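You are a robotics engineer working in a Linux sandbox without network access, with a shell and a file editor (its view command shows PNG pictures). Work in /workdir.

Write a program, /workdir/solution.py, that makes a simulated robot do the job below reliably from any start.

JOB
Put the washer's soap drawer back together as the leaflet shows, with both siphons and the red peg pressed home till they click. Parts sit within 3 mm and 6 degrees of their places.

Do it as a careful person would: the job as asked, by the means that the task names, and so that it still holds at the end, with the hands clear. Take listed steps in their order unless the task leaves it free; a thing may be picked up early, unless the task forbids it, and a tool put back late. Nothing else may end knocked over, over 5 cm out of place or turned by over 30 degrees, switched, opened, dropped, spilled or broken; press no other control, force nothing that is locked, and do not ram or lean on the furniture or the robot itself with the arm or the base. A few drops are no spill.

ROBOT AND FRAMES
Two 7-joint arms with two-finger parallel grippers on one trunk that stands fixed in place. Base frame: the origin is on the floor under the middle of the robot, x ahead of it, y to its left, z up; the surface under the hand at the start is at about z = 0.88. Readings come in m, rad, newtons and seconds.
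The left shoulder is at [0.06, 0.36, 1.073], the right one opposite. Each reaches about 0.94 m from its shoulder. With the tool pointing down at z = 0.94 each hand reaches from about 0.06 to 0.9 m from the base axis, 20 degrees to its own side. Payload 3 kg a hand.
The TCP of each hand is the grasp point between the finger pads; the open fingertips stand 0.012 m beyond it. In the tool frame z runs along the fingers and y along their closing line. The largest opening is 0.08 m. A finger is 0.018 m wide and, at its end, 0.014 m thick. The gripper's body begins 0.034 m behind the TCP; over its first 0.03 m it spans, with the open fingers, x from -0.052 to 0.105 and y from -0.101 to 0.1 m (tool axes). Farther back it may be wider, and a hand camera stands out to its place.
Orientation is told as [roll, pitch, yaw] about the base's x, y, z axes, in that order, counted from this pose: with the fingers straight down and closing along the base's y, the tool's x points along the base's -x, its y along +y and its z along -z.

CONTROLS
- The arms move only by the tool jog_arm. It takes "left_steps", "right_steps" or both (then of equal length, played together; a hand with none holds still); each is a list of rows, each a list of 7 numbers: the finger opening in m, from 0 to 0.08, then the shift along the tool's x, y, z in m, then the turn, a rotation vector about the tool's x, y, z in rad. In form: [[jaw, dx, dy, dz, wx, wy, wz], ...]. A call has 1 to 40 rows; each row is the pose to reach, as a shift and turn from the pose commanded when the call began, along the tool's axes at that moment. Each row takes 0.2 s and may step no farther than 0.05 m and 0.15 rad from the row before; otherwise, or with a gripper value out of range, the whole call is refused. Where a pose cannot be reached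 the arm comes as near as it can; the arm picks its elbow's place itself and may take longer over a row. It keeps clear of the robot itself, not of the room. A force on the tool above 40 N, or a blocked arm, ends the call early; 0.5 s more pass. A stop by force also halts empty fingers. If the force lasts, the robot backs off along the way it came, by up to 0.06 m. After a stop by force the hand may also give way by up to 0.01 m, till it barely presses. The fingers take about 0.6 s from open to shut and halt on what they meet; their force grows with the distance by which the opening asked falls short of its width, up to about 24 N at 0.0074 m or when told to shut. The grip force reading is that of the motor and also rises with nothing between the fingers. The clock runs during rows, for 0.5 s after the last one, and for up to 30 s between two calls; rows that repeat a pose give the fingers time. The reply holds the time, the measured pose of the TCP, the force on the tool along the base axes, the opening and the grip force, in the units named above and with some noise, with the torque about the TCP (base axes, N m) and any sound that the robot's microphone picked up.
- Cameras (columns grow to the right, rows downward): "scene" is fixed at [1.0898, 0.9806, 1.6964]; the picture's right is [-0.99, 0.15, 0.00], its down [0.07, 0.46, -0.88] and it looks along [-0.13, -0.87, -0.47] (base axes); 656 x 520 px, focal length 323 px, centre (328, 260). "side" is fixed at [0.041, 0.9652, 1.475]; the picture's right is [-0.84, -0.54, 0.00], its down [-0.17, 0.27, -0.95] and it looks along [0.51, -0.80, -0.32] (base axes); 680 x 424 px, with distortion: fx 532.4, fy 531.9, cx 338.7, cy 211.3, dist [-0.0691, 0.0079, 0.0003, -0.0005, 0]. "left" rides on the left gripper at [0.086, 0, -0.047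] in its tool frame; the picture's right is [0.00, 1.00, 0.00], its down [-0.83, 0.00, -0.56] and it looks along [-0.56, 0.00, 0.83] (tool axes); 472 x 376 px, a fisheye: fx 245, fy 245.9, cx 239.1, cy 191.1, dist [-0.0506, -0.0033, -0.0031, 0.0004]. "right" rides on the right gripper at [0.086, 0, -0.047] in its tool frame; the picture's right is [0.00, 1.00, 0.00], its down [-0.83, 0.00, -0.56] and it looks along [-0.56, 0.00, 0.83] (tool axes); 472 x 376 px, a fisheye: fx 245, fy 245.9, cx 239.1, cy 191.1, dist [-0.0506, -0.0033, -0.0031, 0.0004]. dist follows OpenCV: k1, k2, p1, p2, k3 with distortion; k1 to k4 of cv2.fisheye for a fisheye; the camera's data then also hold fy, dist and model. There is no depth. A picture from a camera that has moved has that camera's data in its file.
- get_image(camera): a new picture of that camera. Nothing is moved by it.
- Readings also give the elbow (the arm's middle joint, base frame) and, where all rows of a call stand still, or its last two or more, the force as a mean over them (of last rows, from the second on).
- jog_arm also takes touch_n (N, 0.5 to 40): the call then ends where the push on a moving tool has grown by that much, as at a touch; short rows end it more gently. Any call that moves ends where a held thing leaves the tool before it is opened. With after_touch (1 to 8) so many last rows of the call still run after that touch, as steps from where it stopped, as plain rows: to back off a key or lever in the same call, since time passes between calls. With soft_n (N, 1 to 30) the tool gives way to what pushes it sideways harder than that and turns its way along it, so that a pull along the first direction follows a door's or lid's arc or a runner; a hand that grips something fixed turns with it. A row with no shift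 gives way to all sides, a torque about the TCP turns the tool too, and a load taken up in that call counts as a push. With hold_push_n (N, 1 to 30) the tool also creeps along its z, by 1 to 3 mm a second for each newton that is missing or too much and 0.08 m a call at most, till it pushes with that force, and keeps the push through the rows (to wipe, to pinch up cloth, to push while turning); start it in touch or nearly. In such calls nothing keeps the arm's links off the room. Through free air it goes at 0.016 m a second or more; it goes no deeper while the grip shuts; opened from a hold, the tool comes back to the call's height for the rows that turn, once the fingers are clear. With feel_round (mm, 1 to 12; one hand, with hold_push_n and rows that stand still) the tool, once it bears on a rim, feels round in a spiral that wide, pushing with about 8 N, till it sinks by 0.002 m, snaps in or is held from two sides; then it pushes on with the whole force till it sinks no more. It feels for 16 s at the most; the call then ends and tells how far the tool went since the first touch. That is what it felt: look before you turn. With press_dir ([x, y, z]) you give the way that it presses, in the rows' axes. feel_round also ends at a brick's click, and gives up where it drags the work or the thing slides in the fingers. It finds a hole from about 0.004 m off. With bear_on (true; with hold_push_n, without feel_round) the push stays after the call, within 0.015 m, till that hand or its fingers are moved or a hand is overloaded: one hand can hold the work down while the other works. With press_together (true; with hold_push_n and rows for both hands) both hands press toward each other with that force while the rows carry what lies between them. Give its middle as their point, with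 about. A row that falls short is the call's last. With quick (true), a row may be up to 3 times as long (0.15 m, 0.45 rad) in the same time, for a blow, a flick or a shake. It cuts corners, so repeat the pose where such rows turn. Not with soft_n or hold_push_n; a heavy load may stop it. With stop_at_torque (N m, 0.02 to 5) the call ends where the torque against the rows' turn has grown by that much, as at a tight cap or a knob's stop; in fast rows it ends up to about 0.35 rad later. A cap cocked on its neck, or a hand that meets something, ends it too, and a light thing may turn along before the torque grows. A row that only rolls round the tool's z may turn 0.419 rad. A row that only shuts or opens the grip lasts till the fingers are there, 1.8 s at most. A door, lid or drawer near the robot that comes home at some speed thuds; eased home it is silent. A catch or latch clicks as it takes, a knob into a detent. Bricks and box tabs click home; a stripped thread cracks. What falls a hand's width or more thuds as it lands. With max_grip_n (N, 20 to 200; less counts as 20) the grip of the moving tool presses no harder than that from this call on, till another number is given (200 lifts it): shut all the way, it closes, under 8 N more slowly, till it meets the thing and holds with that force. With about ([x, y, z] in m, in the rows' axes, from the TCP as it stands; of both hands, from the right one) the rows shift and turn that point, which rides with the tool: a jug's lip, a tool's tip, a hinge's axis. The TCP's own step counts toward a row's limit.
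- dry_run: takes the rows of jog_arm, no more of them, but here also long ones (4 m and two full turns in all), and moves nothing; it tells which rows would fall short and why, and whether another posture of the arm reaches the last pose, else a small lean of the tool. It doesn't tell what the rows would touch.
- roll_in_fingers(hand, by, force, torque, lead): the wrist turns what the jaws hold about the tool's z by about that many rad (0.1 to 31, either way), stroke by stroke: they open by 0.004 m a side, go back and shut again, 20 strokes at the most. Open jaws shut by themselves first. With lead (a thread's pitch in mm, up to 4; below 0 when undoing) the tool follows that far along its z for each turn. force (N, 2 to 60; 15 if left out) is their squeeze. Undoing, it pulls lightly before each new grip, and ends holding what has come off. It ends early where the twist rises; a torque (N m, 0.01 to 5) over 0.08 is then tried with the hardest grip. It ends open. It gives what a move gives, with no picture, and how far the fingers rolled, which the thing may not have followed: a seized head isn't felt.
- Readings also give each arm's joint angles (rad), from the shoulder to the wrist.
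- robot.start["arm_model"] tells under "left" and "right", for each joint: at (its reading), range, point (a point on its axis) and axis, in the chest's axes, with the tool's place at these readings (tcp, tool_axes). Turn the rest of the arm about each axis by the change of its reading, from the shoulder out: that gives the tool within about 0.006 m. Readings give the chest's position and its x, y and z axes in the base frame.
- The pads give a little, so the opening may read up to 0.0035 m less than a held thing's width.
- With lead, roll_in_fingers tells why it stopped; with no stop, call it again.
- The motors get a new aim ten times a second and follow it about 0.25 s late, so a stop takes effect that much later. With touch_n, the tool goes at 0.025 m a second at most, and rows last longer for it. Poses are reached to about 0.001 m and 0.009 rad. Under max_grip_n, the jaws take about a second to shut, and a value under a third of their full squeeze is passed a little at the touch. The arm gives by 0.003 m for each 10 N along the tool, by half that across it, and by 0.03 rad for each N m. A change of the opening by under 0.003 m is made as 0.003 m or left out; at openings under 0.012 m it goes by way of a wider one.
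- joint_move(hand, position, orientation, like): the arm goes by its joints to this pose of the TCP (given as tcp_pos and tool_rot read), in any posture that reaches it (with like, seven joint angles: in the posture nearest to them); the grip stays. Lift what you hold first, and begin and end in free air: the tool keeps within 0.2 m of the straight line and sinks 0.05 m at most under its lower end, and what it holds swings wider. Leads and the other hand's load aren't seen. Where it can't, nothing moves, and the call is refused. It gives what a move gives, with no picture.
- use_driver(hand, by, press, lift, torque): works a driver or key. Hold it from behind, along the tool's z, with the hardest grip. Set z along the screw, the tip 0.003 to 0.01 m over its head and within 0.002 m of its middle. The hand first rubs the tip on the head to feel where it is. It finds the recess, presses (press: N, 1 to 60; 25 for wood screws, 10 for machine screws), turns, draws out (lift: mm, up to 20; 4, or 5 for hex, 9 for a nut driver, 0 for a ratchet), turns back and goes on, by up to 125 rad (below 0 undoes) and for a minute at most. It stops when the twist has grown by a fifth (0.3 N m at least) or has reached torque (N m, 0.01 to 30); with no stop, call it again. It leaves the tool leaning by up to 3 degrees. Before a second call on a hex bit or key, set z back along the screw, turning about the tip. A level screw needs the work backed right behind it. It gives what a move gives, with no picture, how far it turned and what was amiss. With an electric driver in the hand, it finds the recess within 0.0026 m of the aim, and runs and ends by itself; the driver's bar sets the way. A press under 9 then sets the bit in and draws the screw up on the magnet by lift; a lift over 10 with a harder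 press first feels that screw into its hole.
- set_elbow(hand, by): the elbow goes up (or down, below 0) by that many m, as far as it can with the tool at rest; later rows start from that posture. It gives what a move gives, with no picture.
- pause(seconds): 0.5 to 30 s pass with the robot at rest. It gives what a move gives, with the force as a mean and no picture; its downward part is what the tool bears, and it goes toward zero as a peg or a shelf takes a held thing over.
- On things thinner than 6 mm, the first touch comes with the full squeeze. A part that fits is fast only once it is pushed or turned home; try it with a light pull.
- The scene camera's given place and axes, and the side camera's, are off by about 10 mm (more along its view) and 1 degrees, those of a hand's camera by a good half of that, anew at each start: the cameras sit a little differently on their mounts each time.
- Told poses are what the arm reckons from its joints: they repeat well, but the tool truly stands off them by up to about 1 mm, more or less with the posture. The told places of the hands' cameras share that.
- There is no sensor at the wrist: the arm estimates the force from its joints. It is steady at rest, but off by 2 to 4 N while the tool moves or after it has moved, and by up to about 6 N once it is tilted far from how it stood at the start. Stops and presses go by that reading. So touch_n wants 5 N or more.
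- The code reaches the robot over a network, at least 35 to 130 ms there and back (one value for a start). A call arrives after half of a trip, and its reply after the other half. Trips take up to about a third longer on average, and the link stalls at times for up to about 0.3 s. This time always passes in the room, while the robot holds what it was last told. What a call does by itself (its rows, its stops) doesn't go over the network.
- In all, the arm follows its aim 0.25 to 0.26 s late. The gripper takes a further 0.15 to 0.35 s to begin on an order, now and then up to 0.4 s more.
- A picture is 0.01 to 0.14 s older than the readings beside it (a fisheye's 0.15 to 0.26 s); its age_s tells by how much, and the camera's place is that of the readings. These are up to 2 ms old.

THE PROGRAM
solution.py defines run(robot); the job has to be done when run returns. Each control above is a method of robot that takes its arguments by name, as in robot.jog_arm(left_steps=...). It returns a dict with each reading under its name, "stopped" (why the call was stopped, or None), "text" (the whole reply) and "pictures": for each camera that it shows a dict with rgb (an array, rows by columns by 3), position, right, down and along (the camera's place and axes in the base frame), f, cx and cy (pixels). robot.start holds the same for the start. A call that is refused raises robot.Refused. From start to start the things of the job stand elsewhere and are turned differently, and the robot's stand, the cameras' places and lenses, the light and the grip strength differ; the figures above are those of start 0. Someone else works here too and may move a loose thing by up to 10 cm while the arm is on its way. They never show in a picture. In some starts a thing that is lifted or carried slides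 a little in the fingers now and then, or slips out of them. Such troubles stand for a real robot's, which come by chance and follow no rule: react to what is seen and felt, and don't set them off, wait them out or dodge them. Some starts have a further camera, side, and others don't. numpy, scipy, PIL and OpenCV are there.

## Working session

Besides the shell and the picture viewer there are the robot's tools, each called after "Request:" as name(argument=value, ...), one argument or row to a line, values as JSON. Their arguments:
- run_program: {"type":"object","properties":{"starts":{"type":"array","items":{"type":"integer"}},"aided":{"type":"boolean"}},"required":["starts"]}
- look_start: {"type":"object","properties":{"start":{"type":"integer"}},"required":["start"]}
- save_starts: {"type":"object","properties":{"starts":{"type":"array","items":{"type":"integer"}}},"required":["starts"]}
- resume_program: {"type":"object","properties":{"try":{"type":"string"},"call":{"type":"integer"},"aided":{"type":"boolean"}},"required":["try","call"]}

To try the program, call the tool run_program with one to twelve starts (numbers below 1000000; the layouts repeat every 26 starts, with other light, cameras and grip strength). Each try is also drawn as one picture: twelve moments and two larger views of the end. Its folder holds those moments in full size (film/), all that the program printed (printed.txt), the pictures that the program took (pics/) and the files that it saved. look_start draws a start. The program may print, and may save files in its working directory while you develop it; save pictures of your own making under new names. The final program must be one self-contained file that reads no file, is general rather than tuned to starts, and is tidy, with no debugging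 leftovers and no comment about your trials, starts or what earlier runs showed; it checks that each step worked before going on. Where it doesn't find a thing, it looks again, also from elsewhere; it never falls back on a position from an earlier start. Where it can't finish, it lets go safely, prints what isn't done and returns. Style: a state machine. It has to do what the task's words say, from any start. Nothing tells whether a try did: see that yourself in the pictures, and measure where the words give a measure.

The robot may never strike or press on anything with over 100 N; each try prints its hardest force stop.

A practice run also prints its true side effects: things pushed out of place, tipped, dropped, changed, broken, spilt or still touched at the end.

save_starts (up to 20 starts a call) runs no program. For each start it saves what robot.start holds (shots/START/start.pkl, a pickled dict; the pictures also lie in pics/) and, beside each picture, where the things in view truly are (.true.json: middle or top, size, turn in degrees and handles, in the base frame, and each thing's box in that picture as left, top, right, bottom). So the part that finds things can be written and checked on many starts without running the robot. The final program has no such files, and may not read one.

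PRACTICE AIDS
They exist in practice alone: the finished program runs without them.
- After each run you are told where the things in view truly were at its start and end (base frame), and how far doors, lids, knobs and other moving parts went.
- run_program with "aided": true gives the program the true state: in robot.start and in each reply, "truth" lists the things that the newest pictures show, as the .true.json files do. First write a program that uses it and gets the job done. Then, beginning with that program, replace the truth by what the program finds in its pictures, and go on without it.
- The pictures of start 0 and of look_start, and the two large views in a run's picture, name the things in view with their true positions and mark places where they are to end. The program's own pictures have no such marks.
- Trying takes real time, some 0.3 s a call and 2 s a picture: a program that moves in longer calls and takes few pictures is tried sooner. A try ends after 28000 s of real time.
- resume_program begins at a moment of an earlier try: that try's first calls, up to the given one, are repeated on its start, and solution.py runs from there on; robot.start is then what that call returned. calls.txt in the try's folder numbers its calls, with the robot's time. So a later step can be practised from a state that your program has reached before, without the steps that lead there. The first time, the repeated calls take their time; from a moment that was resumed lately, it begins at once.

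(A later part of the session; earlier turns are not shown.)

View /workdir/v/a.png

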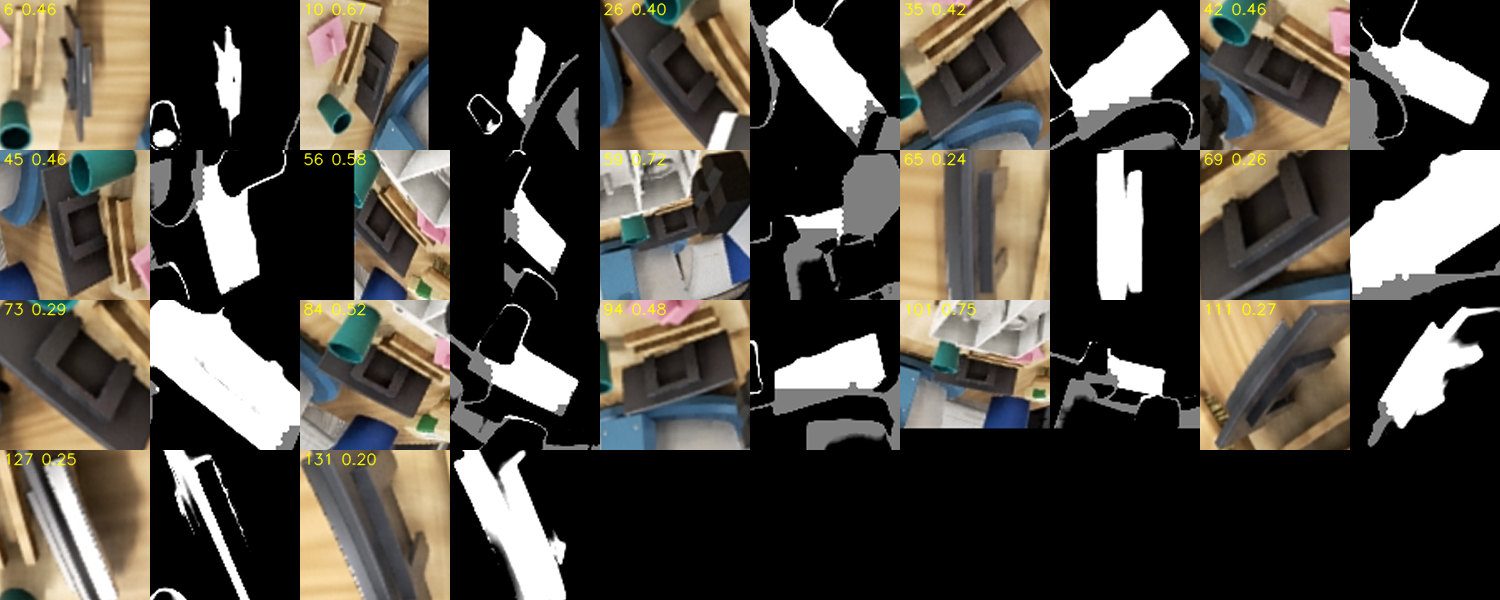

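```bash
cd /workdir && cat build.py && python build.py final && wc solution.py && python -c "import ast;ast.parse(open('solution.py').read())" && sed -n 1,400p solution.py
```

```text
"""python build.py [final | hook file]"""
import glob,sys,re
src=''.join(open(f).read() for f in sorted(glob.glob('/workdir/src/*.py')))
if sys.argv[1:]!=['final']:
    job=src[src.index('class Job:'):]
    states=sorted(set(re.findall(r'self\.(\w+)\b(?!\()',job))&set(re.findall(r'def (\w+)\(self\):',job)))+['finish']
    hook=open(sys.argv[1]).read() if sys.argv[1:] else 'def HOOK(job): job.run()\n'
    src+=f'\nSTATES={states}\n'+open('/workdir/dev/tail.py').read()+hook
open('/workdir/solution.py','w').write(src); compile(src,'s','exec'); print(len(src.splitlines()),'lines')
2394 lines
  2394  15244 126691 solution.py
import functools
import itertools
import math
import re
from collections import namedtuple

import cv2
import numpy as np
from scipy.optimize import least_squares
from scipy.spatial import cKDTree
from scipy.spatial.transform import Rotation

# ---------------------------------------------------------------------------
# Poses (4 x 4 matrices; most helpers also take stacks of them)
# ---------------------------------------------------------------------------

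MM = 0.001
DEG = math.pi / 180
EX, EY, EZ = np.eye(3)
HANDS = ("left", "right")
OTHER = {"left": "right", "right": "left"}
SIDE = {"left": 1, "right": -1}
TOOL_DOWN = np.diag([-1.0, 1.0, -1.0])


def pose(position=(0, 0, 0), axes=np.eye(3)):
    position, axes = np.asarray(position, float), np.asarray(axes, float)
    out = np.zeros(np.broadcast_shapes(position.shape[:-1], axes.shape[:-2]) + (4, 4))
    out[..., :3, :3], out[..., :3, 3], out[..., 3, 3] = axes, position, 1
    return out


def turn(vector):
    vector = np.asarray(vector, float)
    return Rotation.from_rotvec(vector.reshape(-1, 3)).as_matrix().reshape(vector.shape + (3,))


def turn_vector(axes):
    return Rotation.from_matrix(axes.reshape(-1, 3, 3)).as_rotvec().reshape(axes.shape[:-1])


def inverse(t):
    back = np.swapaxes(t[..., :3, :3], -1, -2)
    return pose(-(back @ t[..., :3, 3:])[..., 0], back)


def apply(t, points):
    return points @ np.swapaxes(t[..., :3, :3], -1, -2) + t[..., None, :3, 3]


def spot(t, point):
    return t[..., :3, :3] @ np.asarray(point, float) + t[..., :3, 3]


def nudge(six):
    six = np.asarray(six, float)
    return pose(six[..., :3], turn(six[..., 3:]))


def difference(a, b):
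    """The shift and turn that lead from pose a to pose b, in the axes of a."""
    between = inverse(a) @ b
    return np.concatenate([between[..., :3, 3], turn_vector(between[..., :3, :3])], -1)


def shifted(t, by):
    return pose(t[..., :3, 3] + by, t[..., :3, :3])


def raised(t, by):
    return shifted(t, by * EZ)


def backed(tool, by):
    return tool @ pose((0, 0, -by))


def unit(v):
    return v / (np.linalg.norm(v, axis=-1, keepdims=True) + 1e-12)


def axes_from(z, x):
    z = unit(np.asarray(z, float))
    x = unit(x - z * np.sum(x * z, -1, keepdims=True))
    return np.stack([x, np.cross(z, x), np.broadcast_to(z, x.shape)], -1)


def size(v):
    return np.linalg.norm(v, axis=-1)


def spins(count):
    return pose(axes=turn(np.arange(count)[:, None] * 2 * math.pi / count * EZ))


ABOUT_TURN = spins(2)[1]


# ---------------------------------------------------------------------------
# Solids made of boxes: distances and rays
# ---------------------------------------------------------------------------

class Boxes:
    """Oriented boxes. frames may carry leading axes: one set of boxes for each of several poses."""

    def __init__(self, frames, halves):
        self.frames, self.halves = frames, halves

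    @staticmethod
    def spanning(spans):
        """From rows of x0, x1, y0, y1, z0, z1 in mm."""
        spans = np.array(spans, float).reshape(-1, 3, 2) * MM
        return Boxes(pose(spans.mean(2)), np.abs(spans[..., 1] - spans[..., 0]) / 2)

    @staticmethod
    def around(x, y, z0, z1, radius, count=4):
        """An upright cylinder (mm) as a star of boxes."""
        axes = turn(np.arange(count)[:, None] * math.pi / count * EZ)
        half = np.array([radius, radius * math.tan(math.pi / 2 / count), (z1 - z0) / 2]) * MM
        return Boxes(pose(np.array([x, y, (z0 + z1) / 2]) * MM, axes), np.tile(half, (count, 1)))

    @staticmethod
    def join(sets):
        sets = [s for s in sets if s is not None] or [Boxes.spanning([])]
        lead = np.broadcast_shapes(*[s.frames.shape[:-3] for s in sets])
        return Boxes(np.concatenate([np.broadcast_to(s.frames, lead + s.frames.shape[-3:]) for s in sets], -3),
                     np.concatenate([s.halves for s in sets]))

    def at(self, t):
        return Boxes(t[..., None, :, :] @ self.frames, self.halves)

    def grown(self, by):
        return Boxes(self.frames, np.maximum(self.halves + by, 0.1 * MM))

    def corners(self):
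        signs = np.array(list(itertools.product((-1, 1), repeat=3)))
        points = apply(self.frames, signs * self.halves[:, None])
        return points.reshape(points.shape[:-3] + (-1, 3))

    def distance(self, points):
        """Signed distance of points (..., 3) from each box: (..., boxes)."""
        back = inverse(self.frames)
        local = (points @ back[:, :3, :3].reshape(-1, 3).T).reshape(points.shape[:-1] + self.halves.shape) + back[:, :3, 3]
        over = np.abs(local) - self.halves
        return size(np.maximum(over, 0)) + np.minimum(over.max(-1), 0)

    def gap(self, fixed, enough=0.03):
        """The least gap to the fixed boxes for each pose, by separating axes; below 0 where they overlap."""
        lead = self.frames.shape[:-3]
        frames = self.frames.reshape((-1,) + self.frames.shape[-3:])
        out = np.full(len(frames), float(enough))
        if not len(fixed.halves) or not frames.size:
            return out.reshape(lead)
        for start in range(0, len(frames), 400):
            some = frames[start:start + 400]
            n, i, j = np.nonzero(fixed.distance(some[..., :3, 3]) - size(self.halves)[:, None] < enough)
            between = inverse(some)[n, i] @ fixed.frames[j]
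            r, t, a, b = between[:, :3, :3], between[:, :3, 3], self.halves[i], fixed.halves[j]
            q = np.abs(r)
            best = np.maximum((np.abs(t) - a - np.einsum("nij,nj->ni", q, b)).max(1),
                              (np.abs(np.einsum("nij,ni->nj", r, t)) - b - np.einsum("nij,ni->nj", q, a)).max(1))
            near = best < enough
            n, r, q, t, a, b, best = n[near], r[near], q[near], t[near], a[near], b[near], best[near]
            u, v = [1, 2, 0], [2, 0, 1]
            apart = (np.abs(t[:, v, None] * r[:, u] - t[:, u, None] * r[:, v])
                     - a[:, u, None] * q[:, v] - a[:, v, None] * q[:, u]
                     - b[:, None, u] * q[:, :, v] - b[:, None, v] * q[:, :, u])
            sine = np.sqrt(np.maximum(1 - r * r, 1e-12))
            best = np.maximum(best, np.where(sine > 0.02, apart / sine, -1).reshape(-1, 9).max(1, initial=-1))
            np.minimum.at(out, start + n, best)
        return out.reshape(lead)

    def depth(self, origins, rays):
        """How far each ray (n, 3) runs before it is in a box, for each pose; inf where it meets none."""
        back = inverse(self.frames).astype(np.float32)
        origins = np.broadcast_to(origins, rays.shape).T.astype(np.float32)
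        rays = rays.T.astype(np.float32)
        out = np.full(self.frames.shape[:-3] + (rays.shape[1],), np.inf, np.float32)
        for k, half in enumerate(self.halves.astype(np.float32)):
            axes = back[..., k, :3, :3]
            steps = 1 / (axes @ rays + np.float32(1e-9))
            middle = -(axes @ origins + back[..., k, :3, 3:]) * steps
            reach = np.abs(steps) * half[:, None]
            enter, leave = np.maximum((middle - reach).max(-2), 0), (middle + reach).min(-2)
            np.minimum(out, np.where(enter < leave, enter, np.inf), out=out)
        return out


class Shape:
    """A rigid thing of boxes and turned bodies (mm), with points along its edges for the cameras.

    A turned body is (x, y, profile), the profile being (z, radius) pairs from the bottom up and, for a
    hollow, down again inside. Each edge point has a direction and the normals of its two faces.
    """

    FACETS = 36

    def __init__(self, boxes=(), turned=(), step=2.5):
        flat = Boxes.spanning(boxes)
        outer, inner, edges = [flat], [flat.grown(-0.15 * MM)], [self._box_edges(flat, step * MM)]
        for x, y, profile in turned:
            edges.append(self._turned_edges(x, y, np.array(profile, float), step))
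            for (z0, r0), (z1, r1) in zip(profile, profile[1:]):
                if z1 - z0 > 3:
                    outer.append(Boxes.around(x, y, z0, z1, max(r0, r1)))
                    inner.append(Boxes.around(x, y, z0 + 0.2, z1 - 0.2, 0.9 * min(r0, r1)))
                elif z1 > z0:
                    outer.append(Boxes.around(x, y, z0, z1, (r0 + r1) / 2))
        self.solid, self.core = Boxes.join(outer), Boxes.join(inner)
        self.points, self.along, self.face_a, self.face_b = np.concatenate(edges, 1)
        self.sharp = np.sum(self.face_a * self.face_b, 1) < 0.3
        self.middle = np.average(self.solid.frames[:, :3, 3], 0, self.solid.halves.prod(1))
        self.radius = size(self.points - self.middle).max()
        filling = np.random.default_rng(0).uniform(self.points.min(0), self.points.max(0), (3000, 3))
        self.filling = filling[self.core.distance(filling).min(1) < 0][:150]

    @staticmethod
    def _box_edges(flat, step):
        rows = [np.zeros((4, 0, 3))]
        for frame, half in zip(flat.frames, flat.halves):
            for k, sa, sb in itertools.product(range(3), (-1, 1), (-1, 1)):
                t, a, b = np.eye(3)[k], sa * np.eye(3)[k - 1], sb * np.eye(3)[k - 2]
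                count = max(1, int(2 * half[k] / step + 0.37))
                points = frame[:3, 3] + (a + b) * half + np.outer((np.arange(count) + 0.5) / count * 2 - 1, t * half)
                beside = points[:, None] + 0.4 * MM * np.array([a - b, b - a, a + b])
                points = points[flat.distance(beside).min((1, 2)) > 0]
                rows.append(np.stack(np.broadcast_arrays(points, t, a, b)))
        return np.concatenate(rows, 1)

    def _turned_edges(self, x, y, profile, step):
        angles = np.arange(self.FACETS) * 2 * math.pi / self.FACETS
        out, before, after = [np.stack([np.cos(angles + d), np.sin(angles + d), 0 * angles], 1)
                              for d in (0, -math.pi / self.FACETS, math.pi / self.FACETS)]
        profile = np.vstack([[profile[0, 0], 0], profile, [profile[-1, 0], 0]])
        ways = unit(np.diff(profile, axis=0))
        rows = []
        for k in range(1, len(profile) - 1):
            (z, r), (a, b) = profile[k], ways[k - 1:k + 1]
            if a[1] * b[0] - a[0] * b[1] > 0:
                rows.append(np.stack([(np.array([x, y, z]) + r * out) * MM, np.cross(EZ, out),
                                      a[0] * out - a[1] * EZ, b[0] * out - b[1] * EZ]))
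            if b[0] > 0.5:
                count = max(1, int(size(profile[k + 1] - profile[k]) / step + 0.37))
                for share in (np.arange(count) + 0.5) / count:
                    z, r = profile[k] + share * (profile[k + 1] - profile[k])
                    rows.append(np.stack([(np.array([x, y, z]) + r * out) * MM, b[0] * EZ + b[1] * out,
                                          b[0] * before - b[1] * EZ, b[0] * after - b[1] * EZ]))
        return np.concatenate(rows, 1)



# ---------------------------------------------------------------------------
# The hand, the bench and the drawer (all sizes in mm)
# ---------------------------------------------------------------------------

TABLE_TOP, BOARD_TOP = 0.880, 0.889
WIDE_OPEN = 0.08
CAMERA = pose([0.086, 0, -0.047], axes_from([-0.562, 0, 0.827], EY))


def both_sides(spans):
    return [span for x0, x1, y0, y1, z0, z1 in spans for span in ((x0, x1, y0, y1, z0, z1), (x0, x1, -y1, -y0, z0, z1))]


def both_ends(spans):
    return [span for x0, x1, *rest in spans for span in ((x0, x1, *rest), (-x1, -x0, *rest))]


PALM = Boxes.spanning([(-19, 19, -102, 102, -48, -34), (-26, 26, -104, 104, -72, -48), (-32, 32, -104, 104, -104, -72),
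                       (-53, -20, -17, 17, -80, -44), (-46, 46, -46, 46, -156, -100), (-30, 30, -92, 92, -142, -100)])
LENS = Boxes.spanning([(68, 112, -15, 15, -83, -44), (25, 80, -6, 6, -96, -60)])


def fingers(opening):
    half = opening / 2 / MM
    return Boxes.spanning(both_sides([(-9, 9, half, half + 14.5, 2, 12), (-9.5, 9.5, half, half + 18, -10, 2),
                                      (-11, 11, half + 5, half + 26, -35, -10)]))


def hand_boxes(opening):
    return Boxes.join([fingers(opening), PALM, LENS])


# The drawer's frame: origin under the middle of its box, x toward the rail for the front, z up.
RIM = 46
BODY = Shape(
    boxes=[(-113, 113, -63, 63, 0, 4), (-110, 110, -1.55, 1.55, 4, 45.9), (-136.8, -113, -13, 13, 16, 30),
           (113, 117.5, -18, 18, 0, 45.9), (117.5, 121.4, -25.9, 25.9, 0, 45.9)]
    + both_sides([(-113, 113, 59.9, 63, 4, 45.9)]) + both_ends([(109.9, 113, -59.9, 59.9, 4, 45.9)]),
    turned=[(-75, -31, [(4, 3.6), (29.1, 3.6)]), (60, -31, [(4, 3.6), (29.1, 3.6)])], step=4)

# What is fixed on the bench, in the frame of the drawer as it stands in its corner blocks.
RACKS = [(-200, -50), (-260, -50), (-200, 30), (-260, 30)]
BOARD = (-300, 300, -110, 160, -30, 0)
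FITTINGS = Boxes.spanning(
    [(x + a, x + b, y - 20, y + 20, 0, 14) for x, y in RACKS for a, b in ((-10.8, -2.7), (2.7, 10.8))]
    + [(230.5, 238.8, 30, 130, 0, 14), (255.2, 263.5, 30, 130, 0, 14)]
    + both_ends(both_sides([(113.5, 120, 43, 61, 0, 10), (88, 112, 63.5, 70, 0, 10)])))
FURNITURE = Boxes.join([
    Boxes.around(580, -60, -10, 35, 170, 6), Boxes.around(580, -60, 35, 240, 150, 6),
    Boxes.spanning([(398, 440, -100, -20, -10, 240), (298, 400, -75, -45, 204, 238), (-680, -388, -123, 175, -10, 18),
                    (-600, -427, -200, 250, -10, 15), (-585, -455, -200, 250, -10, 285), (-545, -495, 250, 340, 100, 260),
                    (250, 350, 165, 325, -10, 40), (380, 500, 215, 335, -10, 35)])])
TABLE = Boxes.spanning([(-690, 700, -345, 330, -100, -9)])
BENCH = Boxes.join([TABLE, Boxes.spanning([BOARD, (-900, 900, -700, 700, -100, -9.5)])])
WORKPLACE = Boxes.spanning([(-470, 450, -355, 250, -9, 75)])

# The leaflet's frame: origin under its middle, x along its foot, y toward its back.
LEAFLET_GUESS = pose([0.01, 0.28, TABLE_TOP - BOARD_TOP])
LEAFLET_FACE = pose([0, -0.0725, 0.002], turn(-20 * DEG * EX))
LEAFLET_SHEET = Shape(boxes=[(-210, 210, 0, 1, 0, 303)], step=8)
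LEAFLET = Boxes.join([Boxes.spanning([(-212, 212, -1, 12, -2, 305)]).at(LEAFLET_FACE),
                      Boxes.spanning([(-212, 212, 2, 75, 0, 200), (-212, 212, -35, 2, 0, 100)])])


# ---------------------------------------------------------------------------
# The loose parts: shapes, ways to hold them, and their places in the drawer
# ---------------------------------------------------------------------------

UNSURE = 5.0


class Grasps:
    """Tool poses in a part's frame, each with the width between the pads and a cost (from UNSURE on: no firm hold)."""

    def __init__(self, tools, widths, costs):
        self.tools, self.widths, self.costs = tools, widths, costs

    def __getitem__(self, index):
        return Grasps(self.tools[index], self.widths[index], self.costs[index])

    def openings(self, spare):
        return np.clip(np.asarray(self.widths) + 2 * spare, 12.5 * MM, WIDE_OPEN)

    def hands(self, spare):
        """The hand's boxes in the tool's frame, the fingers standing `spare` off the part."""
        boxes = hand_boxes(0)
        frames = np.tile(boxes.frames, np.shape(self.widths) + (1, 1, 1))
        count = len(fingers(0).halves)
        frames[..., :count, 1, 3] += np.sign(frames[..., :count, 1, 3]) * self.openings(spare)[..., None] / 2
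        return Boxes(frames, boxes.halves)

    def fitting(self, shape):
        """Those with which the open hand gets round the part without touching it."""
        grasps = self
        for back in (0, 10 * MM, 20 * MM, 35 * MM):
            grasps = grasps[grasps.hands(2.5 * MM).at(backed(grasps.tools, back)).gap(shape.solid, 0.005) > 0.6 * MM]
        return grasps


def pinches(closing, width, patch, anchors, cost=0.0, step=15):
    """Grasps that close along one axis of a part on a patch (x0 .. z1), from all round that axis.

    The fingertips reach past each anchor point. Grasps that cover little of the patch cost more.
    """
    low, high = np.array(patch, float).reshape(3, 2).T
    points = np.random.default_rng(0).uniform(low, high, (600, 3)) * MM
    area = np.prod(np.sort(high - low)[1:])
    y = np.eye(3)[closing]
    rows = []
    for angle, way, anchor, past in itertools.product(range(0, 360, step), (1, -1), anchors, (3, 6, 10)):
        z = turn(y * angle * DEG) @ np.eye(3)[closing - 1]
        tool = pose((np.array(anchor) + z * (past - 12)) * MM, axes_from(z, way * np.cross(y, z)))
        local = apply(inverse(tool), points) / MM
        covered = local[(np.abs(local[:, 0]) < 8.5) & (np.abs(local[:, 2] - 1) < 10.5)]
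        if len(covered) / len(points) * area > 30:
            reach = size(covered[:, [0, 2]].std(0))
            rows.append((tool, width * MM, cost + 0.25 * max(0, 6 - reach) + 0.15 * (past < 8) + 0.3 * (past < 5)))
    return rows


def skewed(middle, length, radius):
    """Grasps aslant a lying cylinder. They hold it in no certain way, but do to fetch it out of a corner."""
    rows = []
    for angle, tilt, way, past in itertools.product((15, 30, 45, 60, 75, 105, 120, 135, 150, 165), range(-30, 31, 15), (1, -1), (3, 6)):
        y = turn(EX * angle * DEG) @ EZ
        z = turn(y * tilt * DEG) @ EX
        width = length * abs(y[2]) + 2 * radius * abs(y[1])
        rows.append((pose((middle * EZ + z * (past - 12)) * MM, axes_from(z, way * np.cross(y, z))), width * MM, UNSURE + 0.5 * (past < 5)))
    return rows


class Kind:
    """A kind of part. It looks the same after `turns` even turns about its z; racks are where it can stand."""

    def __init__(self, colour, shape, turns, rows, racks=(), shiny=(), bored=False):
        self.colour, self.shape, self.spins, self.round, self.bored = colour, shape, spins(turns), turns > 2, bored
        self.racks, self.shiny = [pose((x * MM, y * MM, 0)) for x, y in racks], Boxes.spanning(shiny)
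        grasps = Grasps(*map(np.array, zip(*rows)))
        grasps.costs += 12 * size(grasps.tools[:, :3, 3] - shape.middle)
        grasps = grasps.fitting(shape)
        keys = np.round((self.spins[:, None] @ grasps.tools)[..., :3, :].reshape(turns, -1, 12), 4) + 0.0
        firsts = {min(map(bytes, keys[:, k])): k for k in reversed(range(keys.shape[1]))}
        self.grasps = grasps[sorted(firsts.values())]


def siphon(colour):
    return Kind(colour, Shape(turned=[(0, 0, [(0, 9.3), (37.2, 9.3), (39, 7.6)])]), 24,
                pinches(1, 19, (-2, 2, 0, 0, 0, 37), [(0, 0, z) for z in (7, 13, 19, 26, 33)])
                + pinches(2, 39, (-7, 7, -7, 7, 19.5, 19.5), [(0, 0, 19.5)], 1.0, step=360)
```

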